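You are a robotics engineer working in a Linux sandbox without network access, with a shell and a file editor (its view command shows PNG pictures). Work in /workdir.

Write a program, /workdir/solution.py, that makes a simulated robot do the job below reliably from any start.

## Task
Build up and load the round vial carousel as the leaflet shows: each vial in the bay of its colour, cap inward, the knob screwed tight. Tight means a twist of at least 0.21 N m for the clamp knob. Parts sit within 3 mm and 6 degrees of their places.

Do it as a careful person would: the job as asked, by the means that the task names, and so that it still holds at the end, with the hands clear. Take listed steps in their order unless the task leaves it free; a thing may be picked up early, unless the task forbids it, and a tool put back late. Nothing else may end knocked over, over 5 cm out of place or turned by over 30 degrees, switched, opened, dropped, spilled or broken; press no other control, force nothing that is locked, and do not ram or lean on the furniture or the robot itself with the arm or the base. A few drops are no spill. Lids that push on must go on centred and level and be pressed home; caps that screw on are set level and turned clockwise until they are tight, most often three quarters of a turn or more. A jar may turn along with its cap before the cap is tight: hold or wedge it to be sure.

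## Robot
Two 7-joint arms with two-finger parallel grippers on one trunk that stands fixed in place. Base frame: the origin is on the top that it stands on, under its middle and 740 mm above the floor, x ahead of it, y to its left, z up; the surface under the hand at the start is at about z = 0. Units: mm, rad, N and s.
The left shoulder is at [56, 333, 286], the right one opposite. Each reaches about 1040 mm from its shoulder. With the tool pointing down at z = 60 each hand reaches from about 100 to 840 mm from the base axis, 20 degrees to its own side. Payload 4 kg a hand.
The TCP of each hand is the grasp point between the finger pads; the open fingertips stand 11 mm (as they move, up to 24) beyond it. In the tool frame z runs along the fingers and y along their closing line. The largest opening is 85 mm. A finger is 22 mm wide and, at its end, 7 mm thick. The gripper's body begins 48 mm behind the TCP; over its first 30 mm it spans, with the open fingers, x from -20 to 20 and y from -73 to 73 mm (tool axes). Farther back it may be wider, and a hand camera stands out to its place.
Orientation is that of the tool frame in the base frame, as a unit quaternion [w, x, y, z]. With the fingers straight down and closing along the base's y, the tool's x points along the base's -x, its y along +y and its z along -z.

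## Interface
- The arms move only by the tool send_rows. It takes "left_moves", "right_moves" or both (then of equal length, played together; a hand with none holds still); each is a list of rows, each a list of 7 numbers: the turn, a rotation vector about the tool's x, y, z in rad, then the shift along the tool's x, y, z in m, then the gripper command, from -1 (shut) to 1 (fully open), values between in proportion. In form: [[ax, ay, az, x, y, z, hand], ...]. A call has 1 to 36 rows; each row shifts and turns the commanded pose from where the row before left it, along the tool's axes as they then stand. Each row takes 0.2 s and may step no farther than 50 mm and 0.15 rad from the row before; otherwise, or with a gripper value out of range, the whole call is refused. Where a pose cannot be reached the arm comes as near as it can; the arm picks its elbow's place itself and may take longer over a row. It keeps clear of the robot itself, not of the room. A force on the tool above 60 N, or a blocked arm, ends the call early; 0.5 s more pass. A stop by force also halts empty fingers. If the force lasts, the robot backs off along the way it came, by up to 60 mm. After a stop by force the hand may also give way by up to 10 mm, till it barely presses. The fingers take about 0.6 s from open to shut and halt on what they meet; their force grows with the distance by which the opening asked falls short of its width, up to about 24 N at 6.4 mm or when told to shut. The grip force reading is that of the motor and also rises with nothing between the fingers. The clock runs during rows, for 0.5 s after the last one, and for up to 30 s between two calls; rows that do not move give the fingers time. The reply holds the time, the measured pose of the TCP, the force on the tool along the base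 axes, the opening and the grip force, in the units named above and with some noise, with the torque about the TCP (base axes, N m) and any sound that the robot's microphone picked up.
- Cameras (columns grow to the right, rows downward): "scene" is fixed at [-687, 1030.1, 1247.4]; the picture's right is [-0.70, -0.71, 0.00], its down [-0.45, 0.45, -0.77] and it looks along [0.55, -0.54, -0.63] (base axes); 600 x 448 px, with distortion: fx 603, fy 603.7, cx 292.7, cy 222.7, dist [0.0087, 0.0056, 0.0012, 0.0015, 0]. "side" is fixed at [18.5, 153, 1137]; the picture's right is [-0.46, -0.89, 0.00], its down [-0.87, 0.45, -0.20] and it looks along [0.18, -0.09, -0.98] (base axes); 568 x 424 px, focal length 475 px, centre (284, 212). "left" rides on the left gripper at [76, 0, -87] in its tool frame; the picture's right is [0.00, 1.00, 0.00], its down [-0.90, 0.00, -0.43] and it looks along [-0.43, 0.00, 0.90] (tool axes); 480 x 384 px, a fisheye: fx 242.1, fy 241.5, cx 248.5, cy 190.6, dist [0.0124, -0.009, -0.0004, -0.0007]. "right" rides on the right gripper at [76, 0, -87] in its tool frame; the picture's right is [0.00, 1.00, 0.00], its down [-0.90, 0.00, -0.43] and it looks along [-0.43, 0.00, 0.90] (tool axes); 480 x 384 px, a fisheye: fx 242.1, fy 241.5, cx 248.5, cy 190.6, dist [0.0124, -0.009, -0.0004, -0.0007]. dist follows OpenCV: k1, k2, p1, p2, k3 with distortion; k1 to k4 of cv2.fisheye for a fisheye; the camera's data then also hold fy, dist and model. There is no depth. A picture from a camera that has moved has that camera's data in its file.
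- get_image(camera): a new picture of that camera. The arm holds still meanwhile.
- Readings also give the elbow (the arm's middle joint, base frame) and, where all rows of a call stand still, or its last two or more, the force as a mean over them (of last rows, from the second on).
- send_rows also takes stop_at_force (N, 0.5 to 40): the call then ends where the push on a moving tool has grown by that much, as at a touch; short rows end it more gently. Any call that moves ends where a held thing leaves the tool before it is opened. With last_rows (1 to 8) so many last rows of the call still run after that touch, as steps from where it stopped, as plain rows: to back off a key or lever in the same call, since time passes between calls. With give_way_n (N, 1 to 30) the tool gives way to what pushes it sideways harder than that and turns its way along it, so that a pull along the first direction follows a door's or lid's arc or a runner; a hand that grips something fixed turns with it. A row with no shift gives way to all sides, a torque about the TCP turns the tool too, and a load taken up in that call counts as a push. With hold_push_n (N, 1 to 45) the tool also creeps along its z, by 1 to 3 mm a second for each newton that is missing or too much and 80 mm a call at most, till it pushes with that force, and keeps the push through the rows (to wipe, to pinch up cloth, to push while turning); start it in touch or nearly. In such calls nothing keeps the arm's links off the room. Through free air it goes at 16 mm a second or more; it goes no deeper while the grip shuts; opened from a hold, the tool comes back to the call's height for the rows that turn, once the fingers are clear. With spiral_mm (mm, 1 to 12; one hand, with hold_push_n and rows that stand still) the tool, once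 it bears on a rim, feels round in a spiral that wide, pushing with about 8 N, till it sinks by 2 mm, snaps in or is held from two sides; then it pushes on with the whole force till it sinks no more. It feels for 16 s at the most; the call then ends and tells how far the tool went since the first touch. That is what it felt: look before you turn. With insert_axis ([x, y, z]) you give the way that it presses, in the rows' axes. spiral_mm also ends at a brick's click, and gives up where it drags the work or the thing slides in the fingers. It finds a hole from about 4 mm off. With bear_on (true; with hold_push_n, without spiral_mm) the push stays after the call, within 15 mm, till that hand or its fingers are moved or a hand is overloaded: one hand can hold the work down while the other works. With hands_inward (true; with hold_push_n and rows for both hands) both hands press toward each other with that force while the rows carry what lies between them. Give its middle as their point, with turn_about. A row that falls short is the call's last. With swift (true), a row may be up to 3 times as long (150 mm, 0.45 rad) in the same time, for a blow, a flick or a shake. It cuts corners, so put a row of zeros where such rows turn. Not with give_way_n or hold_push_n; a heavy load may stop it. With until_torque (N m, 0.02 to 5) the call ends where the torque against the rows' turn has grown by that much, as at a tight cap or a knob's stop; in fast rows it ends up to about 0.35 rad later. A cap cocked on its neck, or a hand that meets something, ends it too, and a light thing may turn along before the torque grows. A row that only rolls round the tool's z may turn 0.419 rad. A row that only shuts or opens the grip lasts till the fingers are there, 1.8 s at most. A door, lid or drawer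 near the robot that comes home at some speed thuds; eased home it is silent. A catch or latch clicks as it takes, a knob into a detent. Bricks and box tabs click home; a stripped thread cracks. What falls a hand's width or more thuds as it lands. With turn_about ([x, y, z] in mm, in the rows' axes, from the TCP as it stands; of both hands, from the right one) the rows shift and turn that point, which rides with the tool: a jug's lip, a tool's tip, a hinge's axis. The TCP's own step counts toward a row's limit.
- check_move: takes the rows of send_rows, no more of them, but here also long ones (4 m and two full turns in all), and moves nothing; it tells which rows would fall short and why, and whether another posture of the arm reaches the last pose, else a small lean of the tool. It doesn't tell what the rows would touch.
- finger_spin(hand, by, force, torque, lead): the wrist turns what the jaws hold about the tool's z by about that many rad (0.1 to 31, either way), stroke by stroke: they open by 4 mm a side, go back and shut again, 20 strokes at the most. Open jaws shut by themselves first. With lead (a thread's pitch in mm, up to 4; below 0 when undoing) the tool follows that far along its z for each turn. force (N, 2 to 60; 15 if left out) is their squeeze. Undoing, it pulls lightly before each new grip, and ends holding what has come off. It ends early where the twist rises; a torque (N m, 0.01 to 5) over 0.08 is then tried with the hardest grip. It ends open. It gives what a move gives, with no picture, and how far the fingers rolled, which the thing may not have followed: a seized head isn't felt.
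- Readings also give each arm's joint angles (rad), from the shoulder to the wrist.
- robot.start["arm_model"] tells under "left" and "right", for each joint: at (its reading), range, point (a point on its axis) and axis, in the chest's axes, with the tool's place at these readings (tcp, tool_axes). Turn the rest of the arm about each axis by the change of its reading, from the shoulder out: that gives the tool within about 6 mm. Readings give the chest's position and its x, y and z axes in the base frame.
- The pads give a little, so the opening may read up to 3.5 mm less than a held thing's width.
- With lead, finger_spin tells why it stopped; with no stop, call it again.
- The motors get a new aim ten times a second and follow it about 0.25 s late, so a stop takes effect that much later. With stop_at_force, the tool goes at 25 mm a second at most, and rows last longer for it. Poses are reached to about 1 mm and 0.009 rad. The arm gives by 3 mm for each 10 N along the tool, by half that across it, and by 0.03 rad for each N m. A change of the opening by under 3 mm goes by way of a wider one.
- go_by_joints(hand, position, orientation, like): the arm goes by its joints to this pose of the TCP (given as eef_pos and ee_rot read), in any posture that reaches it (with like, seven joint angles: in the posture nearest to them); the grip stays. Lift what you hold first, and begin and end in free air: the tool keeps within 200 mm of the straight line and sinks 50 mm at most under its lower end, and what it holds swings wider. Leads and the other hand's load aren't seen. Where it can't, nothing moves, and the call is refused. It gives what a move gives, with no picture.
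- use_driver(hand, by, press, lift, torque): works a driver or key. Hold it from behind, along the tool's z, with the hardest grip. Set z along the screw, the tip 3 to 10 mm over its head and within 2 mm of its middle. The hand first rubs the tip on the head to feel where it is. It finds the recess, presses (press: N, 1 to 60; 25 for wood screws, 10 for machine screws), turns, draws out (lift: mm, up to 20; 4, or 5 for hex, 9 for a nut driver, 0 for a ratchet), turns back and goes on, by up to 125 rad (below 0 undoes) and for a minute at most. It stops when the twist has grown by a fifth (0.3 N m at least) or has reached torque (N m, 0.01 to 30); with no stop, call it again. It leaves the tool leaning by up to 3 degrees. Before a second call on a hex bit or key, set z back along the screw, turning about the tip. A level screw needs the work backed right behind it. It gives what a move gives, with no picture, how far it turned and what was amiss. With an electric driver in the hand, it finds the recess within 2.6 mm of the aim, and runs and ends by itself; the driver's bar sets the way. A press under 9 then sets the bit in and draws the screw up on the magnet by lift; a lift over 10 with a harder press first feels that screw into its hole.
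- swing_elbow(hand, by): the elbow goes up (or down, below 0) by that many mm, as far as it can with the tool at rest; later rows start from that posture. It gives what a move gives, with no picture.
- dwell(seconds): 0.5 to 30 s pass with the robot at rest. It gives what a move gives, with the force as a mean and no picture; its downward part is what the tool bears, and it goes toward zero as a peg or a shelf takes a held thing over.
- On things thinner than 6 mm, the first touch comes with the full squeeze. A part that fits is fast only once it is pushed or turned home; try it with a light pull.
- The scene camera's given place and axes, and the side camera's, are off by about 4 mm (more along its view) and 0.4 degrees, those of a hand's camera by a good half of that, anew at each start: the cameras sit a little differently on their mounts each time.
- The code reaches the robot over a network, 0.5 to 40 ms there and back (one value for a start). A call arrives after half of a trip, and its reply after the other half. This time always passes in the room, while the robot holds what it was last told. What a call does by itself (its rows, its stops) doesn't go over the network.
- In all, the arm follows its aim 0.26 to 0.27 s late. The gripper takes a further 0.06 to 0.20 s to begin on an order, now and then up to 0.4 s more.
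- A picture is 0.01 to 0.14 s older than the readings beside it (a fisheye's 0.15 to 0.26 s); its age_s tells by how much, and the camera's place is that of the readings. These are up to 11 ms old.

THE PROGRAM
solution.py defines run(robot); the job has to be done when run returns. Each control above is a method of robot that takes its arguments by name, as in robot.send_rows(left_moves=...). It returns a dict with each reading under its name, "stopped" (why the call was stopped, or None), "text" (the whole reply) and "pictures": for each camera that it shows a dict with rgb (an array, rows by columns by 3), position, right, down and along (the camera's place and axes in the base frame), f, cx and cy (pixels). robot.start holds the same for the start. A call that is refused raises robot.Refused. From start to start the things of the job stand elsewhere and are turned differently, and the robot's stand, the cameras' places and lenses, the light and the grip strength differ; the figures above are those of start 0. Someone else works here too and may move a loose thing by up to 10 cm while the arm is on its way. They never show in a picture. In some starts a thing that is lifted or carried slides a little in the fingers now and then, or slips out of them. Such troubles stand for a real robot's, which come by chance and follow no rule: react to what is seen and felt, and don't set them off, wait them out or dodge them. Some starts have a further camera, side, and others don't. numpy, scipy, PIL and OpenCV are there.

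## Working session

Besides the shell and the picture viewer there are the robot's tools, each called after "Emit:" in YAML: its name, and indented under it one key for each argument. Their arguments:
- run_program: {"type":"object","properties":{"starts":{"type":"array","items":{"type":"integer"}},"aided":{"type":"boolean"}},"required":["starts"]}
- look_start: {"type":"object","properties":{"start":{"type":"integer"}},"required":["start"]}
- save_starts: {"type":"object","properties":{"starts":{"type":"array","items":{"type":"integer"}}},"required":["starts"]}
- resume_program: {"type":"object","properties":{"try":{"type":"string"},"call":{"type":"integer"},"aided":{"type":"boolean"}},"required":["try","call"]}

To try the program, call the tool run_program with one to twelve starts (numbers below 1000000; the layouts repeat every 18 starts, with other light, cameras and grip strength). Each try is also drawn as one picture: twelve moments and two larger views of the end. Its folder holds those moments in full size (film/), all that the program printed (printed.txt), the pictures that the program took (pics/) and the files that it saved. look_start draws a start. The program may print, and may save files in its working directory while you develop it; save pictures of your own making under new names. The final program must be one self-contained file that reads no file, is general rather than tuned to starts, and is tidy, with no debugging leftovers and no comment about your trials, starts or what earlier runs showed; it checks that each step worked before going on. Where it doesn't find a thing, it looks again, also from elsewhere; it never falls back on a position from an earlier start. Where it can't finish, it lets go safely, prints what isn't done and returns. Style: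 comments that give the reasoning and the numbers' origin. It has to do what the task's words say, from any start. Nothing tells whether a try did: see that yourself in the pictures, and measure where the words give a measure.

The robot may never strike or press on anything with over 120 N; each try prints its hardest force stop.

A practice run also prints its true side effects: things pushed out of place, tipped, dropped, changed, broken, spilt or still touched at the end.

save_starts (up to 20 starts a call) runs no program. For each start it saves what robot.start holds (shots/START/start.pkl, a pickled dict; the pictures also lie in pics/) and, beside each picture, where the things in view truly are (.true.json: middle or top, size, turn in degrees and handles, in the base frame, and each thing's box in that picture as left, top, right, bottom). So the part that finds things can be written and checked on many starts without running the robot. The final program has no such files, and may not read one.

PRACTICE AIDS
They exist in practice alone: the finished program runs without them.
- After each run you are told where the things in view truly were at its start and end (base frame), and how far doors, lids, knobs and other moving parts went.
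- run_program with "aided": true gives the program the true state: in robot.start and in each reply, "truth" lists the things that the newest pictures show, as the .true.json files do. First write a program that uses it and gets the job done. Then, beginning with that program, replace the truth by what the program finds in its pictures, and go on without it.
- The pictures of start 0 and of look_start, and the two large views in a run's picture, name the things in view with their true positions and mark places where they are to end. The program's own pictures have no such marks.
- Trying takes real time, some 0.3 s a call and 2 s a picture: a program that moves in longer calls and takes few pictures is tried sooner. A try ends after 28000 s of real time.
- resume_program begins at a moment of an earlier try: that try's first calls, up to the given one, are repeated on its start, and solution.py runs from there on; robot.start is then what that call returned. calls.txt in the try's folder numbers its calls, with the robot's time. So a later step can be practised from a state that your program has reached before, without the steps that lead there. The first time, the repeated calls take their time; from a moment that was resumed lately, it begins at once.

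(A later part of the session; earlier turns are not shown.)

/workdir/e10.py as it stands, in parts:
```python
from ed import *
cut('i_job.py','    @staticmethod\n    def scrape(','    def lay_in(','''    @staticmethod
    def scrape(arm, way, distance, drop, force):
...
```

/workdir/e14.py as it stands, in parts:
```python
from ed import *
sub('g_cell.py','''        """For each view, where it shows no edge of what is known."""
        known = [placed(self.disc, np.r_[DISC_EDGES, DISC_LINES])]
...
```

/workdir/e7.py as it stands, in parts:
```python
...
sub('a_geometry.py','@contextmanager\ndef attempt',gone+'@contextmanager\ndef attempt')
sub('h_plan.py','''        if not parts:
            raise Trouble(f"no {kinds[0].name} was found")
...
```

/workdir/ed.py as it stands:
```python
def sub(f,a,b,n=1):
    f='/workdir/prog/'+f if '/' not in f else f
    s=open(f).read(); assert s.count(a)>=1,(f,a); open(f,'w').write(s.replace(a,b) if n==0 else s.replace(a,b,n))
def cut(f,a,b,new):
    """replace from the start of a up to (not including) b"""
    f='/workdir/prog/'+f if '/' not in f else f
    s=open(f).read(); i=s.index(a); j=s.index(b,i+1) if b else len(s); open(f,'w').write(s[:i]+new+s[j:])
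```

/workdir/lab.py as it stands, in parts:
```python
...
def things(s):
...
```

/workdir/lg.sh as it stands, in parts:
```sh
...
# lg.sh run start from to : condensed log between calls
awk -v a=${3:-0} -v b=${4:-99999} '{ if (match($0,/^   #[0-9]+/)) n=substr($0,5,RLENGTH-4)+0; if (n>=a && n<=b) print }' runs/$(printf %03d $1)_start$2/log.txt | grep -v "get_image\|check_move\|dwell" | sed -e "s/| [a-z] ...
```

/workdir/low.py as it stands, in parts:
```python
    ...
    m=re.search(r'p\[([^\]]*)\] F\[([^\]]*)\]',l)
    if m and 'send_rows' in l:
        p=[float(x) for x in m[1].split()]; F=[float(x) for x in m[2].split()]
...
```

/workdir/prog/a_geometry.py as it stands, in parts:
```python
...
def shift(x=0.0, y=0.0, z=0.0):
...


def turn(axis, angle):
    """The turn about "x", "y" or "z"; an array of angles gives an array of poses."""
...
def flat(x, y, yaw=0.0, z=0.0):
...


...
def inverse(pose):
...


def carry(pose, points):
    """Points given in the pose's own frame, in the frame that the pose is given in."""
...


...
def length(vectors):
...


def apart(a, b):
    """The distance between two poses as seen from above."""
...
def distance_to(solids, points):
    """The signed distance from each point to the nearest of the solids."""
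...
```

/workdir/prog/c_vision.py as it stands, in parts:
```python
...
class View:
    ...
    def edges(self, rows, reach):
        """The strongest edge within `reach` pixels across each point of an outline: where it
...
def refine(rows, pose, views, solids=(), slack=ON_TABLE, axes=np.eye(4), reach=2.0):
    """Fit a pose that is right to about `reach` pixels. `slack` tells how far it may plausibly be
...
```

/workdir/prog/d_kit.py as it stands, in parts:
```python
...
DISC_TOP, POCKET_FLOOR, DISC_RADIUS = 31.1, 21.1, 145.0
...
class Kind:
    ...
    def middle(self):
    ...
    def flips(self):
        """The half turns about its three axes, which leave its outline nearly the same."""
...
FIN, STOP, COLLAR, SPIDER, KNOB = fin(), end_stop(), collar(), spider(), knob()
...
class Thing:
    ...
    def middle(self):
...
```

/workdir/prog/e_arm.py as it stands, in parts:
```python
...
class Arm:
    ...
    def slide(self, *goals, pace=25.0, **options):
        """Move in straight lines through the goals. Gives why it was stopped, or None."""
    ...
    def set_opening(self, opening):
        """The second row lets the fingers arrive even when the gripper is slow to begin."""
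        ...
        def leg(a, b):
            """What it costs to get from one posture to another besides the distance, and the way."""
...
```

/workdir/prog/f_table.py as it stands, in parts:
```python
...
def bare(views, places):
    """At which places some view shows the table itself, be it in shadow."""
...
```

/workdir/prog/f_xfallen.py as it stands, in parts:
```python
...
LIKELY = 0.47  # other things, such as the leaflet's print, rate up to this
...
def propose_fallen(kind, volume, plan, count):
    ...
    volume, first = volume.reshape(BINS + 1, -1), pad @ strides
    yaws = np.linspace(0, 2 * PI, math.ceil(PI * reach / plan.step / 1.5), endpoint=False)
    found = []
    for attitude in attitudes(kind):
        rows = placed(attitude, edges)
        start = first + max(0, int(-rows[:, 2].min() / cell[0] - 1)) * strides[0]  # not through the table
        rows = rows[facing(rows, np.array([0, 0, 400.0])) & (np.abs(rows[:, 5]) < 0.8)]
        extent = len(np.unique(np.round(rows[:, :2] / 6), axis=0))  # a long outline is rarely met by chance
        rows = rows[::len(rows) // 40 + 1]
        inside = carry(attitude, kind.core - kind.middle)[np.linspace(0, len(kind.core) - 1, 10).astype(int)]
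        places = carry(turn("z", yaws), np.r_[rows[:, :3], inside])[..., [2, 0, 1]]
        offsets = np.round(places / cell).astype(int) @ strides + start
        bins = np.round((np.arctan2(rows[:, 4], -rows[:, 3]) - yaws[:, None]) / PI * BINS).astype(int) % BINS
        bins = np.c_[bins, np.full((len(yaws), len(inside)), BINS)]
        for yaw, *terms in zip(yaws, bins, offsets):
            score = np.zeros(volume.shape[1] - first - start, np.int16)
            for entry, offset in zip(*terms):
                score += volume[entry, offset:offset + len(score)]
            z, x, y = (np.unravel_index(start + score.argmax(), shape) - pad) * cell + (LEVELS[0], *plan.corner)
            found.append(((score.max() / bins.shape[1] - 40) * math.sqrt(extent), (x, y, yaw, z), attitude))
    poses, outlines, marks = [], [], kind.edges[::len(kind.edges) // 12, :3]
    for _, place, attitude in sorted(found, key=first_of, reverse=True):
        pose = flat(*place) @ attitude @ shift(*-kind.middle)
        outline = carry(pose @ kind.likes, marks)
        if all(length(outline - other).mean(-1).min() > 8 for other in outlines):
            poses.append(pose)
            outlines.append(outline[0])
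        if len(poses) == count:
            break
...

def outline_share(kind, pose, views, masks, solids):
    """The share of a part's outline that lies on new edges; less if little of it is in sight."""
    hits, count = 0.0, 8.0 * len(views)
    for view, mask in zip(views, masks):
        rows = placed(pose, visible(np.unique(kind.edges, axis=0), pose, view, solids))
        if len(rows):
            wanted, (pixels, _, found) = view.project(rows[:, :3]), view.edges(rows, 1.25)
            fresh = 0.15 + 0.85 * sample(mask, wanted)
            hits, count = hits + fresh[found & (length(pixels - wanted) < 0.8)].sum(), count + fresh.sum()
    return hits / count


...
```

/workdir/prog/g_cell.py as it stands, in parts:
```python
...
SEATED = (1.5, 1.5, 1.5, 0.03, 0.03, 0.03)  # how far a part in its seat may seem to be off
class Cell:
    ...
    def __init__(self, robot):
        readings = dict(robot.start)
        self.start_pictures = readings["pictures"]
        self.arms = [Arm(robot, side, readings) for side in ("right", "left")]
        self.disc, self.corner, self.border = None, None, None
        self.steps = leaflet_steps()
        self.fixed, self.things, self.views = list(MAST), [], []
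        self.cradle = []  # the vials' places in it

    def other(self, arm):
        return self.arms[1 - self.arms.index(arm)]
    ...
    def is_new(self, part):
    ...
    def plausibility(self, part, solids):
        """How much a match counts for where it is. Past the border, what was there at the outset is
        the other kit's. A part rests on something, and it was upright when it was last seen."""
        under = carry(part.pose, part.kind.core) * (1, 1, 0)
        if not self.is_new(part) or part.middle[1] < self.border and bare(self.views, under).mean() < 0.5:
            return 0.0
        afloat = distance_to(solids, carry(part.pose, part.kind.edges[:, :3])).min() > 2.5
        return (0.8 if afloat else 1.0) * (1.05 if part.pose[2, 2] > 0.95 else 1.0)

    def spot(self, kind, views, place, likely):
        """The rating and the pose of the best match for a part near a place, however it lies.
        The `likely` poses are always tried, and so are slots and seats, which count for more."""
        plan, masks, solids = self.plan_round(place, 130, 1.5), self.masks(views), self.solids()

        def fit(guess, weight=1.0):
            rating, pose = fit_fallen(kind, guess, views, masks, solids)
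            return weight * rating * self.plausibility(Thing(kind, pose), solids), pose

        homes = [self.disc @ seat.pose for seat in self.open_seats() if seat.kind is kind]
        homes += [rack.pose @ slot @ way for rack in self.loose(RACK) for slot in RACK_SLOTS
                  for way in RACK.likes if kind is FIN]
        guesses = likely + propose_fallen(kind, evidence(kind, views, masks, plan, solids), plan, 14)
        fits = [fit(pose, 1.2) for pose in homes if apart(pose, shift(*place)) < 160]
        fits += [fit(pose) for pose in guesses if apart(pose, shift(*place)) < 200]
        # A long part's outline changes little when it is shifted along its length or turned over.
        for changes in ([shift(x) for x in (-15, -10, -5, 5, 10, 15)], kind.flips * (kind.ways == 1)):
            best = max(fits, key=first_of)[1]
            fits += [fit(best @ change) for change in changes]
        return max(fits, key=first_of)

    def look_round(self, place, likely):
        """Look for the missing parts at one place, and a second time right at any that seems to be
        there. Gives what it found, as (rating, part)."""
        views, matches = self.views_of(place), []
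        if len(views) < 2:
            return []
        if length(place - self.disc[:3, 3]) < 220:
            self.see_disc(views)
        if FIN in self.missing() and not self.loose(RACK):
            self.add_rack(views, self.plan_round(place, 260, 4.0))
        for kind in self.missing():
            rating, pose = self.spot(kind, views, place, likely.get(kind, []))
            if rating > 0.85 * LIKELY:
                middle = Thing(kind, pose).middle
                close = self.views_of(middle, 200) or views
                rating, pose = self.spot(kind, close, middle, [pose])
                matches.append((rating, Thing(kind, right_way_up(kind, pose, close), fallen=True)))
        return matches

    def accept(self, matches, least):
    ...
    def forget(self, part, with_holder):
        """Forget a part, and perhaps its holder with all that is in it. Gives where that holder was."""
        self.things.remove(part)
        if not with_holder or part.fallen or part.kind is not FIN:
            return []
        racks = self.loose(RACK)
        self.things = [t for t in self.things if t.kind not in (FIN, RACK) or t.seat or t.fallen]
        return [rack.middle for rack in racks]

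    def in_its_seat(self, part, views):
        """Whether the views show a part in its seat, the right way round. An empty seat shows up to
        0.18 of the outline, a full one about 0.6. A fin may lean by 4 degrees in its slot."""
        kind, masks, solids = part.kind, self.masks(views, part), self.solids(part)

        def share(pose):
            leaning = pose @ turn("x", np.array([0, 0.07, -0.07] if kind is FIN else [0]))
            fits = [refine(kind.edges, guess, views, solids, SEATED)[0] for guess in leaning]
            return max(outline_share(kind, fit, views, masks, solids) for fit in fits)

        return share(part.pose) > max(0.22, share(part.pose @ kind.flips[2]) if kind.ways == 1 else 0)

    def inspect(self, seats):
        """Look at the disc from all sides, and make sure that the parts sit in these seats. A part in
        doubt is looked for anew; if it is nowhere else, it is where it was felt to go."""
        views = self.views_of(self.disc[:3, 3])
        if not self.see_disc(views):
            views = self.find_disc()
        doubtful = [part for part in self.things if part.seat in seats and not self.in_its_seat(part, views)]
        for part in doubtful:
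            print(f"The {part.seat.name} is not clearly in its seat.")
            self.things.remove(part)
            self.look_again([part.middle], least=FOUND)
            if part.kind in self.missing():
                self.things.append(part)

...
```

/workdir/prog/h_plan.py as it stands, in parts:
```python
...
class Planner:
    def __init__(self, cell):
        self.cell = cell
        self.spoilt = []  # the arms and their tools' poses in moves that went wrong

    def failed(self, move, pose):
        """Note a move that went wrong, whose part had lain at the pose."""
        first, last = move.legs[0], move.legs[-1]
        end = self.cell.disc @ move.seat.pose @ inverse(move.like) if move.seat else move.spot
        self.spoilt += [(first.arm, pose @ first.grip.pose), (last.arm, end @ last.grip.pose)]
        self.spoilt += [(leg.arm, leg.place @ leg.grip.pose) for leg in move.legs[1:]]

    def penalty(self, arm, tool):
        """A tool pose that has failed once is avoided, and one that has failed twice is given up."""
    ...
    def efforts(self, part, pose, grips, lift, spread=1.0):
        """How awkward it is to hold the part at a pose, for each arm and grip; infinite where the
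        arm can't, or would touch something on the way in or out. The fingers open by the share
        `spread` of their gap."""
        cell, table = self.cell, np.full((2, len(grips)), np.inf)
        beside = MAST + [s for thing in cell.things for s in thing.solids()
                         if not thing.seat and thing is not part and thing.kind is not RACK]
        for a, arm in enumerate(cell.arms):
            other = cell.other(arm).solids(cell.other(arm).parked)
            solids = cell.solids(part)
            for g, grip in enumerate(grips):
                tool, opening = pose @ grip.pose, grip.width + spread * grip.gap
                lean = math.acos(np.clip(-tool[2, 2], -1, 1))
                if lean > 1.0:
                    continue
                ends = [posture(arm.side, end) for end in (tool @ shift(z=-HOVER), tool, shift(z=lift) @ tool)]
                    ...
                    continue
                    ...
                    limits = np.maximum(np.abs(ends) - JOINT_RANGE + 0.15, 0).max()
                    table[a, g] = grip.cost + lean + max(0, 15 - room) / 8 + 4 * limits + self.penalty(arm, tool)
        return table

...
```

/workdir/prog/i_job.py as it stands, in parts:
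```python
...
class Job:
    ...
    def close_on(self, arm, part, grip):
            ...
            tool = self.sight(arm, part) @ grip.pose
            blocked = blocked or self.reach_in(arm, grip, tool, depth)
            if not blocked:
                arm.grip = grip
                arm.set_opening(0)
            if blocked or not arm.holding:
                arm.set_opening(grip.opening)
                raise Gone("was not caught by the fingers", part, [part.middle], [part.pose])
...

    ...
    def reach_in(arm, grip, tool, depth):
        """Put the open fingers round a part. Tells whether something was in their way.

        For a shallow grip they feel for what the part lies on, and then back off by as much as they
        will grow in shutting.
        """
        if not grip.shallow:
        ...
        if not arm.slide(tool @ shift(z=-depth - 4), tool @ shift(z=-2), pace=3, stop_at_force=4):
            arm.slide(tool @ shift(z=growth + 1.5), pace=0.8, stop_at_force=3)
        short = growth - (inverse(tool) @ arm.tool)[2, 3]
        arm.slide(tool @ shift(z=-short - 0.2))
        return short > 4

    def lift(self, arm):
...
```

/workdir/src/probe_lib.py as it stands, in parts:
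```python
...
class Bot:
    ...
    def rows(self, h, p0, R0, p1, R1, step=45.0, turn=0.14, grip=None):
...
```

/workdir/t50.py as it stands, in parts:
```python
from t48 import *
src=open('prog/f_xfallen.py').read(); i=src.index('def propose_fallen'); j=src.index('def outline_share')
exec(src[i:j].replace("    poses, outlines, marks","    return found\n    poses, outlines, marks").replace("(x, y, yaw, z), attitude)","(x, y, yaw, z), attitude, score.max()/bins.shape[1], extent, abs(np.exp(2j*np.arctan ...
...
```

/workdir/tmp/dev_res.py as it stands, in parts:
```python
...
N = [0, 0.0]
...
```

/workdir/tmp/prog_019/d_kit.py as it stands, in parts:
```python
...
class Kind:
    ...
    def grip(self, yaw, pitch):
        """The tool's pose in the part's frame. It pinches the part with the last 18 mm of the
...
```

```bash
cd /workdir && export OMP_NUM_THREADS=1 OPENBLAS_NUM_THREADS=1; cat > e15.py <<'EOF'
from ed import *
sub('f_xfallen.py','''        rows = rows[::len(rows) // 40 + 1]
''','''        rows = rows[::len(rows) // 40 + 1]
        chance = 25 if np.abs(attitude[2]).max() > 0.99 else 35  # most parts end up on a face
''')
sub('f_xfallen.py','(score.max() / bins.shape[1] - 40)','(score.max() / bins.shape[1] - chance)')
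cut('f_xfallen.py','    poses, outlines, marks = [], []','def outline_share','''    poses, middles, outlines, marks = [], [], [], kind.edges[::len(kind.edges) // 12, :3]
    for _, place, attitude in sorted(found, key=first_of, reverse=True):
        centred = flat(*place) @ attitude
        if sum(apart(centred, other) < 30 for other in middles) < 3:  # one busy place mustn't crowd out the rest
            pose = centred @ shift(*-kind.middle)
            outline = carry(pose @ kind.likes, marks)
            if all(length(outline - other).mean(-1).min() > 8 for other in outlines):
                poses, middles, outlines = poses + [pose], middles + [centred], outlines + [outline[0]]
        if len(poses) == count:
            break
    return poses


''')
sub('g_cell.py','plan, 14)','plan, 18)')
sub('g_cell.py','''        the other kit's. A part rests on something, and it was upright when it was last seen."""
        under = carry(part.pose, part.kind.core) * (1, 1, 0)
        if not self.is_new(part) or part.middle[1] < self.border and bare(self.views, under).mean() < 0.5:
            return 0.0
''','''        the other kit's. A part rests on something but is not sunk in it, unless that is the post;
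        and it was upright when it was last seen."""
        under = carry(part.pose, part.kind.core) * (1, 1, 0)
        sunk = part.lowest < -4 or distance_to(solids, part.middle) < -1 and length(under - self.disc[:3, 3]).min() > 30
        if sunk or not self.is_new(part) or part.middle[1] < self.border and bare(self.views, under).mean() < 0.5:
            return 0.0
''')
EOF
python3 e15.py; W=200 ./lg.sh 26 1057 330 347; W=200 ./lg.sh 26 1057 420 470 | grep -v "^ #.* go p"; (time python3 bench.py near) > tmp/near.txt 2>&1 &
```

```text
 #330 t692 go p[232. 355.9 128.8] F[-0.8 -0.1 -0.8] T[0. 2. 1.] w10.8 g0.0
< spot fin = (0.68 [206.6 336.2 14.3 -87.8]~89)
< look_round = ((0.68 fin[206.6 336.2 14.3 -87.8]~89))
FALLEN fin[206.6 336.2 14.3 -87.8]~89 middle [223.5 336.8 14.7] truth ('bay fin', [224.0, 337.0, 16.0], -87.0, 90)
STATE 332 t693 Move(fin[206.6 336.2 14.3 -87.8]~89 right G(w72 [ -0. -14.6 11. ] z[0. 1. 0.] shallow) >> left G(w3 [ 2. 0. 37.1] z[ 0. 0. -1.]) at [294.2 -12. 129.5 0. ]~52 cost 0.0 -> fin at the pink
 #333 t712 go p[208.1 585.2 258.2] F[-0.5 -0.6 -0.5] T[-2. -1. -3.] w10.8 g0.1
> close_on right fin[206.6 336.2 14.3 -87.8]~89 G(w72 [ -0. -14.6 11. ] z[0. 1. 0.] shallow)
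 #334 t713 {R3} p[ 208.2 -584.9 257.4] F[-0.2 -0.3 0.3] T[-1. 0. 1.] w78.6 g0.1
 #335 t717 go p[ 576.9 -250.9 227.5] F[-0.5 0.6 -0.7] T[ 2. 1. -2.] w78.6 g0.1
 #336 t719 go p[510.4 89. 173.3] F[-0.8 0.4 -0.1] T[ 4. 2. -3.] w78.6 g0.1
 #337 t722 go p[216.6 336.3 99.9] F[ 0.8 0. -0.4] T[2. 1. 1.] w78.6 g0.1
< locate fin [206.6 336.2 14.3 -87.8]~89 = ([207.5 335.8 14.3 -87.4]~89 0.67)
 #341 t725 {R5} p[217.8 336.4 38.9] F[ 0.8 0.1 -0.4] T[ 1. -2. -3.] w78.6 g0.1
< locate fin [206.6 336.2 14.3 -87.8]~89 = ([207.6 336.2 14.3 -87.7]~89 0.61)
> reach_in right G(w72 [ -0. -14.6 11. ] z[0. 1. 0.] shallow) [218.3 336.5 29.1 2.3]~179 0.13
 #344 t728 {R4, f4} p[218. 336.3 30.1] F[-0.4 -0.1 0.2] T[ 1. -3. -4.] w78.6 g0.0
 #345 t730 {R8, f3} p[218.8 336.5 27. ] F[-1.5 -1.3 2.6] T[5. 2. 0.] w78.6 g0.2
 #346 t731 {R1} p[218.6 336.1 29.2] F[-0.6 0.4 -0.5] T[0. 0. 1.] w78.6 g0.0
< reach_in = False
 #347 t733 {R3} p[220. 338.6 40.7] F[-0.9 -2.8 13.1] T[-9. 13. 2.] w0.0 g13.1
 #420 t945 {L3} p[232. 413.5 128.4] F[ 0.2 -0.1 -1. ] T[-2. 3. -2.] w40.9 g0.1
< locate fin [207.1 393. 15.5 -87. ]~90 = ([206.7 393.7 15.5 -86.2]~90 0.70)
 #425 t950 {L4} p[220.2 439.3 53.6] F[ 0.5 -0.1 0. ] T[ 0. 0. -1.] w40.9 g0.1
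< locate fin [207.1 393. 15.5 -87. ]~90 = ([206.8 394.4 15.5 -86.3]~90 0.77)
> reach_in left G(w34 [-21.7 -15.7 17. ] z[ 0.7 0.7 -0. ] shallow) [222.4 417.2 31.1 93.7]~135 22.45
 #428 t953 {L11, f4} p[223. 418.5 31.9] F[ 0.2 -0.6 -0.3] T[-1. -2. 0.] w40.9 g0.0
 #429 t955 {L6, f3} p[222.7 416.6 29.9] F[-0.6 1. 0.4] T[-4. 2. 0.] w40.9 g0.1
 #430 t956 {L1} p[222.7 417.9 30.9] F[-0.3 0.3 -0.1] T[-3. -1. -2.] w40.9 g0.0
< reach_in = False
 #431 t957 {L3} p[222.7 417.8 30.9] F[-0.3 -0.3 1. ] T[ 1. 3. -1.] w34.1 g22.8
 #432 t959 {L3} p[222.8 418.1 43.1] F[ 0.2 0.1 -1.4] T[ 0. 3. -1.] w34.1 g22.0
 #433 t960 {L4} p[221.7 416.8 83.1] F[ 0.1 0.4 -0.5] T[ 4. -1. -3.] w34.1 g22.7
> hand_over right G(w72 [ 0. 6.6 11. ] z[-0. -1. -0.]) at [ 414.9 -0. 131.8 -139.3]~61
> close_on right fin[ 415.1 -0.2 131.6 -139.2]~61 G(w72 [ 0. 6.6 11. ] z[-0. -1. -0.])
< locate fin [ 415.1 -0.2 131.6 -139.2]~61 = ([ 416.4 -1.7 131.3 -138.6]~61 0.51)
 #441 t983 {R5} p[410.5 -23.8 145. ] F[-0.5 0.1 -0.3] T[-6. 0. 0.] w79.3 g0.0
< locate fin [ 415.1 -0.2 131.6 -139.2]~61 = ([ 414.4 -1.4 132.1 -138. ]~63 0.59)
> reach_in right G(w72 [ 0. 6.6 11. ] z[-0. -1. -0.]) [405.6 -7.1 139.5 -2.4]~111 8.13
 #444 t986 {R6, f6} p[405.6 -6.7 139.4] F[-0.6 0. 0. ] T[-2. 3. 1.] w79.3 g0.0
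 #445 t988 {R3} p[405.7 -6.9 139.1] F[-0.8 -0.5 0. ] T[ -4. 7. -11.] w72.1 g23.3
> let_go left 1.00
 #446 t989 {L3} p[407.1 22.5 152.9] F[ 0.3 0.9 -0.4] T[-1. 0. 1.] w41.1 g0.1
 #447 t991 {L5} p[412.1 46.1 160.5] F[ 0.9 -0.2 -0.1] T[-1. 0. -1.] w41.1 g0.0
 #448 t992 {L3} p[419.5 88.4 176.2] F[ 0.1 0.6 -0.4] T[0. 0. 2.] w41.1 g0.0
> hand_over left G(w3 [-1. 0. 38.8] z[ 0.2 -0. -1. ]) at [ 403.4 -131.8 128.2 -171.9]~46
> close_on left fin[ 403.1 -131.5 128.1 -171.5]~46 G(w3 [-1. 0. 38.8] z[ 0.2 -0. -1. ])
 #452 t1006 {L3} p[207.6 584.2 257.5] F[ 0.9 -0.2 0.3] T[ 0. -2. 0.] w17.2 g0.1
< locate fin [ 403.1 -131.5 128.1 -171.5]~46 = ([ 407.5 -133.2 125.2 -168.5]~47 0.73)
 #460 t1031 {L4} p[393.8 -84.2 176.2] F[-0.3 0.7 0.7] T[0. 2. 4.] w17.2 g0.0
< locate fin [ 403.1 -131.5 128.1 -171.5]~46 = ([ 404.1 -129.9 127.4 -171.9]~45 0.64)
> reach_in left G(w3 [-1. 0. 38.8] z[ 0.2 -0. -1. ]) [ 396.7 -103.8 155.2 -179.8]~137 23.25
 #463 t1034 {L8, f6} p[ 397.4 -104.4 155.4] F[0. 0. 0.1] T[-2. 2. 0.] w17.2 g0.1
 #464 t1035 {L3} p[ 397.4 -104.5 155.4] F[-0.5 0.7 -0.5] T[2. 2. 0.] w3.1 g18.3
> let_go right 1.00
 #465 t1037 {R3} p[ 401. -128.5 139.7] F[-0.1 0.6 -0.2] T[-1. 1. 3.] w78.7 g0.1
 #466 t1038 {R5} p[ 401.5 -146.3 157.1] F[-0.5 0.3 0.4] T[1. 2. 0.] w78.7 g0.0
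 #467 t1040 {R3} p[ 400.1 -177.5 188.4] F[ 0.6 0.3 -0.1] T[ 3. -1. -2.] w78.7 g0.0
> fit left fin at the pink bay
```

```bash
cd /workdir && grep -h -A6 "> reach_in.*shallow" runs/02*/log.txt | grep -v "get_image\|dwell\|hand_over\|^--\|< reach\|> fit\|go_by" | sed -e "s/'left_moves': /L/; s/'right_moves': /R/; s/send_rows //; s/'stop_at_force': /f/" | tr -s ' ' | cut -c1-130; cat tmp/near.txt | wc -l
```

```text
> reach_in right G(w33 [-26.1 -19.3 16.5] z[ 0.5 0.9 -0. ] shallow) [ 98.3 90. 25. -165.7]~150 10.50
 #493 t1001 {R7, f4} p[99.5 90.1 26.3] F[-0.6 -0.1 0.3] T[1. 0. 1.] w40.2 g0.0
 #494 t1003 {R6, f3} p[98. 89.9 25.1] F[ 0.4 -0.1 1.3] T[ 4. 1. -1.] w40.2 g0.0 | right joints allow a turn about the tool's z of:
 #495 t1004 {R1} p[99.6 89.9 24.8] F[0.4 0.2 0.3] T[2. 1. 1.] w40.2 g0.1
 #496 t1005 {R3} p[99.5 90. 25.6] F[-0.5 0.3 0.3] T[-1. 1. 3.] w33.3 g27.5
 #497 t1006 {R4} p[98.7 89.5 37.7] F[ 0.6 -0.4 0.4] T[ 0. -1. 1.] w33.3 g26.8
> reach_in right G(w31.5 [-13.7 0. -2.7] z[ 0.7 -0. 0.7] shallow) [ 197.3 -377.3 23.7 3.5]~135 21.81
 #762 t1534 {R11, f4} p[ 215.1 -374.8 42.8] F[-0.3 -0.1 0.3] T[-1. 1. -1.] w38.7 g0.1 | right joints allow a turn about the tool's
 #763 t1535 {R1} p[ 216.3 -375.9 43.2] F[ 0. -0.3 0.4] T[-1. -6. 4.] w38.7 g0.0
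 #764 t1536 {R3} p[ 216.6 -375.6 43.2] F[-0.1 -0.7 0.5] T[2. 1. 1.] w38.7 g0.1
 #765 t1538 {R6} p[ 265.9 -371.1 93.6] F[-0.6 -0.7 -0.4] T[ 0. -1. -4.] w38.7 g0.0
PRINT Trouble: the knob was not caught by the fingers
> reach_in right G(w31.5 [ -0. -13.7 -2.7] z[0. 0.7 0.7] shallow) [ 183.3 -391.5 23.7 -79.5]~135 21.81
 #791 t1589 {R11, f4} p[ 183.6 -392.6 25.1] F[ 0.8 -0.5 0.4] T[4. 3. 1.] w38.7 g0.0
 #792 t1590 {R6, f3} p[ 183.3 -392.3 23.8] F[0.1 0.3 0.5] T[-1. -1. 3.] w38.7 g0.0 | right joints allow a turn about the tool's z 
 #793 t1591 {R1} p[ 184.3 -393.3 24.8] F[ 0.1 0. -0.4] T[2. 2. 1.] w38.7 g0.1
 #794 t1592 {R3} p[ 184.2 -393.3 24.9] F[-0.3 -0.8 0.7] T[ 2. -1. 1.] w31.5 g27.1
 #795 t1594 {R4} p[ 184.4 -391.8 36.8] F[ 0.1 -0.3 -0.7] T[ 0. 1. -2.] w31.5 g27.1
> reach_in right G(w72 [ 0. 11.6 11. ] z[-0. -1. 0.] shallow) [ 462.5 -442.3 28.9 12.4]~173 3.13
 #619 t1648 {R5, f4} p[ 461.4 -439.9 42. ] F[0. 0.3 1.8] T[ 4. 1. -3.] w79.5 g0.1 | right joints allow a turn about the tool's z o
 #620 t1649 {R1} p[ 460. -440.9 44.2] F[0.2 0.5 0.3] T[ 2. -1. 3.] w79.5 g0.0
 #621 t1650 {R3} p[ 460.2 -440.8 44.2] F[ 0.4 -0.9 -0.7] T[-2. -1. -1.] w79.5 g0.1
 #622 t1652 {R6} p[ 453. -434.5 112.3] F[-0.9 0.1 -0.3] T[4. 0. 0.] w79.5 g0.1
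PRINT Trouble: the fin was not caught by the fingers
> reach_in left G(w72 [ -0. -14.6 11. ] z[0. 1. 0.] shallow) [192.9 28.7 16.1 88.9]~180 0.13
 #526 t1303 {L4, f4} p[193.6 29. 18. ] F[-0.4 -0.5 -0.2] T[-1. 3. -3.] w78.7 g0.1
 #527 t1305 {L8, f3} p[192.9 28.8 13.1] F[1.2 0.6 1.8] T[-2. -2. 0.] w79.1 g0.4
 #528 t1306 {L1} p[192.7 28.7 15.5] F[-0.7 0.4 0.7] T[ 3. 1. -1.] w78.6 g0.2
 #529 t1307 {L3} p[193. 28.6 15.8] F[0.5 0.4 0. ] T[ 0. -2. -4.] w72.1 g19.9
 #530 t1308 {L3} p[193.2 28.4 28.2] F[0.4 0.3 0. ] T[2. 0. 1.] w72.1 g19.8
> reach_in right G(w72 [ -0. -14.6 11. ] z[0. 1. 0.] shallow) [218.3 336.5 29.1 2.3]~179 0.13
 #344 t728 {R4, f4} p[218. 336.3 30.1] F[-0.4 -0.1 0.2] T[ 1. -3. -4.] w78.6 g0.0
 #345 t730 {R8, f3} p[218.8 336.5 27. ] F[-1.5 -1.3 2.6] T[5. 2. 0.] w78.6 g0.2
 #346 t731 {R1} p[218.6 336.1 29.2] F[-0.6 0.4 -0.5] T[0. 0. 1.] w78.6 g0.0
 #347 t733 {R3} p[220. 338.6 40.7] F[-0.9 -2.8 13.1] T[-9. 13. 2.] w0.0 g13.1
 #348 t736 {R3} p[220.1 338.5 41. ] F[ 0.2 -0.2 -0.2] T[-1. -2. -3.] w79.6 g0.1
> reach_in right G(w72 [ -0. -14.6 11. ] z[0. 1. 0.] shallow) [218.9 365. 30.1 3.6]~180 0.13
 #387 t844 {R4, f4} p[219.2 364.8 31.9] F[ 0.3 -0.6 -0.2] T[ 0. 2. -1.] w79.6 g0.0
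 #388 t846 {R8, f3} p[218.6 365.1 27.5] F[ 0.2 -0.5 0.8] T[-1. 0. 2.] w79.6 g0.0
 #389 t847 {R1} p[218.4 364.7 30.7] F[-0.2 0.1 0.4] T[-2. -1. 0.] w79.6 g0.0
 #390 t849 {R3} p[220.5 366.6 40.7] F[-0.4 -2.3 11.6] T[-3. 2. -2.] w0.0 g13.6
 #391 t851 {R3} p[220.5 366.6 40.6] F[-0.4 -0.1 0.2] T[2. 2. 1.] w79.3 g0.2
> reach_in left G(w34 [-21.7 -15.7 17. ] z[ 0.7 0.7 -0. ] shallow) [222.4 417.2 31.1 93.7]~135 22.45
 #428 t953 {L11, f4} p[223. 418.5 31.9] F[ 0.2 -0.6 -0.3] T[-1. -2. 0.] w40.9 g0.0
 #429 t955 {L6, f3} p[222.7 416.6 29.9] F[-0.6 1. 0.4] T[-4. 2. 0.] w40.9 g0.1
 #430 t956 {L1} p[222.7 417.9 30.9] F[-0.3 0.3 -0.1] T[-3. -1. -2.] w40.9 g0.0
 #431 t957 {L3} p[222.7 417.8 30.9] F[-0.3 -0.3 1. ] T[ 1. 3. -1.] w34.1 g22.8
 #432 t959 {L3} p[222.8 418.1 43.1] F[ 0.2 0.1 -1.4] T[ 0. 3. -1.] w34.1 g22.0
6
```

```bash
cd /workdir && cat > e16.py <<'EOF'
from ed import *
sub('i_job.py','''            blocked = blocked or self.reach_in(arm, grip, tool, depth)
            if not blocked:
                arm.grip = grip
                arm.set_opening(0)
            if blocked or not arm.holding:
''','''            if blocked or self.reach_in(arm, grip, tool, depth) or not self.pinch(arm, grip):
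''')
sub('i_job.py','''        For a shallow grip they feel for what the part lies on, and then back off by as much as they
        will grow in shutting.
''','''        For a shallow grip they feel for what the part lies on. They then back off by 1.2 mm less
        than they will grow in shutting, and so close along it with a push of about 4 N.
''')
sub('i_job.py','''            arm.slide(tool @ shift(z=growth + 1.5), pace=0.8, stop_at_force=3)
        short = growth - (inverse(tool) @ arm.tool)[2, 3]
        arm.slide(tool @ shift(z=-short - 0.2))
        return short > 4
''','''            arm.slide(tool @ shift(z=growth + 2.5), pace=0.8, stop_at_force=3)
        short = growth - (inverse(tool) @ arm.tool)[2, 3]
        arm.slide(tool @ shift(z=1.2 - short))
        return short > 4

    @staticmethod
    def pinch(arm, grip):
        """Tell whether the fingers have caught the part. They shut fully only once they have it,
        so that a finger that misses doesn't let the other one push it away."""
        arm.grip = grip
        arm.set_opening(grip.width - 7)
        if arm.holding and arm.opening:
            arm.set_opening(0)
        return arm.holding
''')
sub('h_plan.py','''        self.spoilt = []  # the arms and their tools' poses in moves that went wrong
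''','''        self.spoilt = []  # the arms and their tools' poses in moves that went wrong
        self.shaky = []   # the widths of the shallow grips among them
''')
sub('h_plan.py','''        self.spoilt += [(leg.arm, leg.place @ leg.grip.pose) for leg in move.legs[1:]]
''','''        self.spoilt += [(leg.arm, leg.place @ leg.grip.pose) for leg in move.legs[1:]]
        self.shaky += [first.grip.width] * first.grip.shallow
''')
sub('h_plan.py','''                    table[a, g] = grip.cost + lean + max(0, 15 - room) / 8 + 4 * limits + self.penalty(arm, tool)
''','''                    doubt = self.penalty(arm, tool) + 2 * self.shaky.count(grip.width) * grip.shallow
                    table[a, g] = grip.cost + lean + max(0, 15 - room) / 8 + 4 * limits + doubt
''')
sub('g_cell.py','''        self.cradle = []  # the vials' places in it
''','''        self.cradle = []  # the vials' places in it
        self.misses = []  # where fallen parts seemed to be, but could not be taken
''')
sub('g_cell.py','''                rating, pose = self.spot(kind, close, middle, [pose])
''','''                rating, pose = self.spot(kind, close, middle, [pose])
                if sum(length(miss - Thing(kind, pose).middle) < 12 for miss in self.misses) > 1:
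                    rating = min(rating, LIKELY + 0.01)  # it may be a look-alike; try everywhere else first
''')
sub('g_cell.py','''        self.things.remove(part)
        if not with_holder''','''        self.things.remove(part)
        self.misses += [part.middle] * part.fallen
        if not with_holder''')
cut('g_cell.py','    def in_its_seat(','    def inspect(','''    def in_its_seat(self, part, views):
        """Whether the views show a part in its seat rather than turned round, or with either end or
        both left on its slot's rim. An empty seat shows up to 0.18 of the outline, a full one about
        0.6. A fin may lean by 4 degrees in its slot."""
        kind, masks, solids = part.kind, self.masks(views, part), self.solids(part)
        half, rise = kind.solids[0][1][0], DISC_TOP - POCKET_FLOOR
        wrong = [kind.flips[2]] if kind.ways == 1 else []
        if kind in (FIN, STOP):
            wrong += [shift(z=rise)] + [shift(z=rise / 2) @ turn("y", way * rise / 2 / half) for way in (1, -1)]

        def share(pose):
            leaning = pose @ turn("x", np.array([0, 0.07, -0.07] if kind is FIN else [0]))
            fits = [refine(kind.edges, guess, views, solids, SEATED)[0] for guess in leaning]
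            return max(outline_share(kind, fit, views, masks, solids) for fit in fits)

        return share(part.pose) > max([0.22] + [share(part.pose @ change) for change in wrong])

''')
EOF
python3 e16.py; cat t29.py t37.py | head -60; sleep 400; cat tmp/near.txt | cut -c1-170
```

```text
from t28 import *
from multiprocessing import Pool
def inspections(run,s):
    n=0; out=[]; a=None
    for l in open(f'/workdir/runs/{run:03d}_start{s}/log.txt',errors='ignore'):
        if l.startswith('   #'): n=int(l.split()[0][1:])
        if l.startswith('> inspect'): a=n
        if 'see_disc' in l and a is not None: out.append((run,s,a,n)); a=None
    return out
def one(args):
    run,s,a,b=args; c=state(run,s,a); V=views(run,s,a+1,b); c.see_disc(V); out=f'{s} #{a} {len(V)} views\n'
    for seat in sum(c.steps,[]):
        part=next((t for t in c.things if t.seat is seat),None); P=c.disc@seat.pose
        if not part and seat not in c.due(): continue
        M=c.masks(V,part); S=c.solids(part)
        p=refine(seat.kind.edges,P,V,S,(1.5,1.5,1.5,0.03,0.03,0.03))[0]; r=rating_of(seat.kind,p,V,M,S)
        d=(Thing(seat.kind,p).middle-Thing(seat.kind,P).middle)@P[:3,:3]
        out+=f"{'' if part else '!'}{seat.kind.name[:2]} {r:.2f}"
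        if part and seat.kind.ways==1:
            q=refine(seat.kind.edges,P@turn('z',PI),V,S,(1.5,1.5,1.5,0.03,0.03,0.03))[0]; out+=f'/{rating_of(seat.kind,q,V,M,S):.2f}'
        if part and length(d)>1.2: out+=str(d.round(1))
        out+=' '
    return out
if __name__=='__main__':
    run=int(sys.argv[1]); J=[j for s in sys.argv[2:] for j in inspections(run,int(s))]
    for r in Pool(2).imap(one,J): print(r,flush=True)
from t29 import *
OPTS=[((1.5,1.5,1.5,0.03,0.03,0.03),2.0),((1.5,1.5,1.5,0.08,0.08,0.03),4.0),((1.0,1.0,1.0,0.08,0.08,0.03),3.0)]
def leaned(kind,pose,V,S,M):
    best=0
    for lean in (0,0.07,-0.07):
        p=refine(kind.edges,pose@turn('x',lean),V,S,OPTS[0][0])[0]
        best=max(best,outline_share(kind,p,V,M,S))
    return best
def one(args):
    run,s,a,b=args; c=state(run,s,a); V=views(run,s,a+1,b); c.see_disc(V); out=f'{s} #{a} {len(V)} views\n'
    fins=sum(c.steps[:2],[])
    if any(t.seat and t.kind is not FIN for t in c.things): return ''
    for seat in fins:
        part=next((t for t in c.things if t.seat is seat),None); P=c.disc@seat.pose
        M=c.masks(V,part); S=c.solids(part); out+='' if part else '!'
        for sl,re in OPTS[:2]:
            out+='/'.join(f'{outline_share(FIN,refine(FIN.edges,q,V,S,sl,reach=re)[0],V,M,S):.2f}' for q in (P,P@turn('z',PI)))+' '
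        out+='/'.join(f'{leaned(FIN,q,V,S,M):.2f}' for q in (P,P@turn('z',PI)))+' | '
    return out+'\n'
if __name__=='__main__':
    run=int(sys.argv[1]); J=[j for s in sys.argv[2:] for j in inspections(run,int(s))[:2]]
    for r in Pool(2).imap(one,J): print(r,flush=True,end='')
HIT  20/12 #446 end stop 4v 0.76 [184.4 450.8  16.5] yaw -87 tilt 0 err 1 cpu 8  was 0.85
HIT  20/12 #458 end stop 4vc 0.74 [184.6 451.2  16.5] yaw 93 tilt 0 err 1 cpu 9  was 0.83
HIT  20/3 #457 end stop 4v 0.76 [74.2 83.9  5.7] yaw -166 tilt 90 err 1 cpu 7  was 0.76
HIT  20/3 #469 end stop 4vc 0.57 [73.2 83.9  5.7] yaw -166 tilt 90 err 1 cpu 7  was 0.70
MISS 20/5 #117 fin 4v 0.49 [458.6 310.5  31.4] yaw -119 tilt 151 err 9 cpu 15 ([451.0, 316.0, 31.0], -119.0, 0) was 0.65
HIT  20/5 #129 fin 4vc 0.89 [452.2 315.7  31. ] yaw -119 tilt 0 err 1 cpu 15  was 0.92
MISS 20/5 #250 fin 4vc 0.44 [549.4  71.1  19.9] yaw -88 tilt 21 err 157 cpu 13 ([649.0, 191.0, 5.0], 8.0, 90) was 0.44
HIT  21/14 #61 fin 4v 1.03 [369.5 356.6  21.5] yaw -90 tilt 1 err 1 cpu 15  was 1.02
HIT  21/14 #73 fin 4vc 1.05 [369.6 356.5  21.8] yaw -90 tilt 1 err 1 cpu 15  was 1.04
HIT  21/14 #234 fin 4v 0.40 [451.9  30.3  37.2] yaw -1 tilt 4 err 1 cpu 14  was 0.40
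HIT  21/14 #246 fin 4vc 0.57 [451.3  31.5  38.6] yaw -1 tilt 10 err 2 cpu 13  was 0.58
HIT  21/14 #258 fin 4v 0.52 [451.1  30.3  35. ] yaw 0 tilt 10 err 3 cpu 13  was 0.52
HIT  21/14 #270 fin 4vc 0.55 [451.4  29.3  33.9] yaw 0 tilt 1 err 4 cpu 13  was 0.44
HIT  21/14 #282 fin 4v 0.62 [451.2  29.5  40.9] yaw 0 tilt 5 err 3 cpu 14  was 0.62
HIT  21/14 #294 fin 4vc 0.56 [451.1  29.8  33.5] yaw 0 tilt 1 err 4 cpu 14  was 0.56
HIT  21/14 #318 fin 4vc 0.39 [450.8  29.5  37.2] yaw -1 tilt 7 err 1 cpu 14  was 0.54
HIT  21/14 #566 fin 4v 1.00 [235.7 355.5  21.9] yaw -90 tilt 9 err 1 cpu 15  was 1.01
HIT  21/14 #581 fin 4vc 0.83 [236.3 355.   22.2] yaw -90 tilt 7 err 1 cpu 15  was 0.81
HIT  21/22 #175 fin 4v 0.79 [450.   94.4  39.1] yaw 1 tilt 4 err 2 cpu 15  was 0.79
HIT  21/22 #187 fin 4vc 0.81 [450.5  95.3  37.3] yaw 0 tilt 5 err 1 cpu 15  was 0.82
HIT  21/22 #199 fin 4v 0.92 [450.1  31.   37.3] yaw 0 tilt 5 err 1 cpu 14  was 0.92
HIT  21/22 #211 fin 4vc 0.95 [450.2  31.2  37.6] yaw 0 tilt 4 err 1 cpu 15  was 0.94
HIT  21/6 #258 fin 4v 0.93 [303.7 352.   21.1] yaw -91 tilt 1 err 1 cpu 16  was 0.91
HIT  21/6 #273 fin 4vc 1.02 [303.8 352.5  21.2] yaw -91 tilt 1 err 1 cpu 16  was 0.99
HIT  21/7 #59 fin 4v 1.02 [404.  455.5  21.4] yaw -90 tilt 1 err 1 cpu 15  was 1.00
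HIT  21/7 #71 fin 4vc 1.02 [404.1 455.5  21.5] yaw -90 tilt 1 err 1 cpu 15  was 1.00
HIT  21/8 #337 fin 4v 0.60 [251.6  94.1  37.3] yaw -180 tilt 4 err 1 cpu 14  was 0.60
HIT  21/8 #352 fin 4vc 0.84 [251.5  94.6  37. ] yaw -179 tilt 5 err 1 cpu 13  was 0.85
HIT  26/1004 #302 fin 4v 0.69 [270.8 258.2   1.5] yaw -36 tilt 90 err 1 cpu 17  was 0.48
HIT  26/1004 #316 fin 4vc 0.72 [271.  256.6  -0.5] yaw -36 tilt 93 err 4 cpu 15  was 0.69
HIT  26/1004 #328 fin 4v 0.71 [270.3 257.1   1.5] yaw -37 tilt 90 err 2 cpu 15  was 0.66
HIT  26/1004 #340 fin 4vc 0.71 [270.2 257.3   0.9] yaw -37 tilt 96 err 2 cpu 16  was 0.74
HIT  26/1004 #352 fin 4v 0.71 [270.2 257.9   0.9] yaw -37 tilt 94 err 2 cpu 15  was 0.59
HIT  26/1004 #364 fin 4vc 0.68 [270.1 257.5   0.9] yaw -36 tilt 93 err 2 cpu 14  was 0.64
HIT  26/1004 #376 fin 4v 0.72 [270.2 257.9   1.3] yaw -37 tilt 94 err 1 cpu 14  was 0.56
HIT  26/1004 #388 fin 4vc 0.68 [270.5 258.1   1.5] yaw -36 tilt 90 err 1 cpu 14  was 0.47
HIT  26/1004 #400 fin 4v 0.70 [270.5 258.1   1.5] yaw -36 tilt 90 err 1 cpu 14  was 0.60
HIT  26/1004 #412 fin 4vc 0.66 [270.6 257.8   1.5] yaw -36 tilt 90 err 1 cpu 14  was 0.65
HIT  26/1004 #424 fin 4v 0.73 [270.3 257.5   0.9] yaw -37 tilt 94 err 2 cpu 15  was 0.61
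HIT  26/1004 #448 fin 4v 0.73 [270.5 258.1   1.5] yaw -36 tilt 90 err 1 cpu 15  was 0.54
HIT  26/1004 #460 fin 4vc 0.72 [270.5 258.2   1.5] yaw -36 tilt 90 err 1 cpu 14  was 0.60
HIT  26/1004 #508 fin 4vc 0.68 [270.5 258.2   1.5] yaw -36 tilt 90 err 1 cpu 15  was 0.61
HIT  26/1004 #592 fin 4v 0.72 [270.5 258.1   1.5] yaw -36 tilt 90 err 1 cpu 15  was 0.55
HIT  26/1004 #640 fin 4v 0.76 [270.5 258.3   1.5] yaw -36 tilt 90 err 1 cpu 13  was 0.38
HIT  26/1004 #652 fin 3v 0.65 [272.  255.8  -0. ] yaw -37 tilt 91 err 4 cpu 12  was 0.60
HIT  26/1004 #661 fin 4vc 0.67 [270.8 256.5  -0.3] yaw -36 tilt 91 err 3 cpu 15  was 0.59
HIT  26/1004 #673 fin 4v 0.71 [270.5 257.    0.6] yaw -37 tilt 96 err 2 cpu 16  was 0.64
HIT  26/1004 #685 fin 4vc 0.64 [270.5 257.1   1.1] yaw -37 tilt 97 err 2 cpu 15  was 0.78
HIT  26/1004 #697 fin 4v 0.73 [270.4 257.8   1.5] yaw -37 tilt 90 err 1 cpu 16  was 0.57
HIT  26/1004 #709 fin 4vc 0.66 [270.4 257.8   1.5] yaw -36 tilt 90 err 1 cpu 17  was 0.60
HIT  26/1004 #721 fin 4v 0.73 [270.3 257.5   0.7] yaw -36 tilt 93 err 2 cpu 18  was 0.57
HIT  26/1004 #733 fin 4vc 0.66 [270.1 257.8   0.9] yaw -37 tilt 92 err 2 cpu 17  was 0.54
HIT  26/1004 #745 fin 4v 0.71 [270.5 258.2   1.5] yaw -37 tilt 90 err 1 cpu 18  was 0.60
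HIT  26/1004 #757 fin 4vc 0.66 [270.5 257.7   1.5] yaw -36 tilt 90 err 1 cpu 17  was 0.65
HIT  26/1029 #198 fin 4v 0.80 [376.9 296.8   1.5] yaw 176 tilt 90 err 1 cpu 18  was 0.31
HIT  26/1029 #210 fin 4v 0.73 [377.1 296.6   1.5] yaw 176 tilt 90 err 1 cpu 15  was 0.36
HIT  26/1029 #222 fin 4v 0.81 [377.1 295.9   1.5] yaw 176 tilt 90 err 0 cpu 17  was 0.21
MISS 26/1029 #477 fin 4v 0.55 [349.7 399.7  12.7] yaw -90 tilt 90 err 83 cpu 12 ([267.0, 406.0, 22.0], -90.0, 0) was 0.28
HIT  26/1029 #491 fin 4v 0.81 [173.3 -40.4   1.5] yaw 1 tilt 90 err 1 cpu 15  was 0.53
HIT  26/1029 #503 fin 4vc 0.63 [171.9 -41.4   1.5] yaw 2 tilt 90 err 1 cpu 14  was 0.47
HIT  26/1029 #517 fin 4v 0.82 [377.  295.9   1.5] yaw 176 tilt 90 err 0 cpu 17  was 0.36
MISS 26/1029 #556 fin 4vc 0.35 [228.7 471.6  16.8] yaw 0 tilt 1 err 230 cpu 16 ([377.0, 296.0, 2.0], 176.0, 90) was 0.37
```

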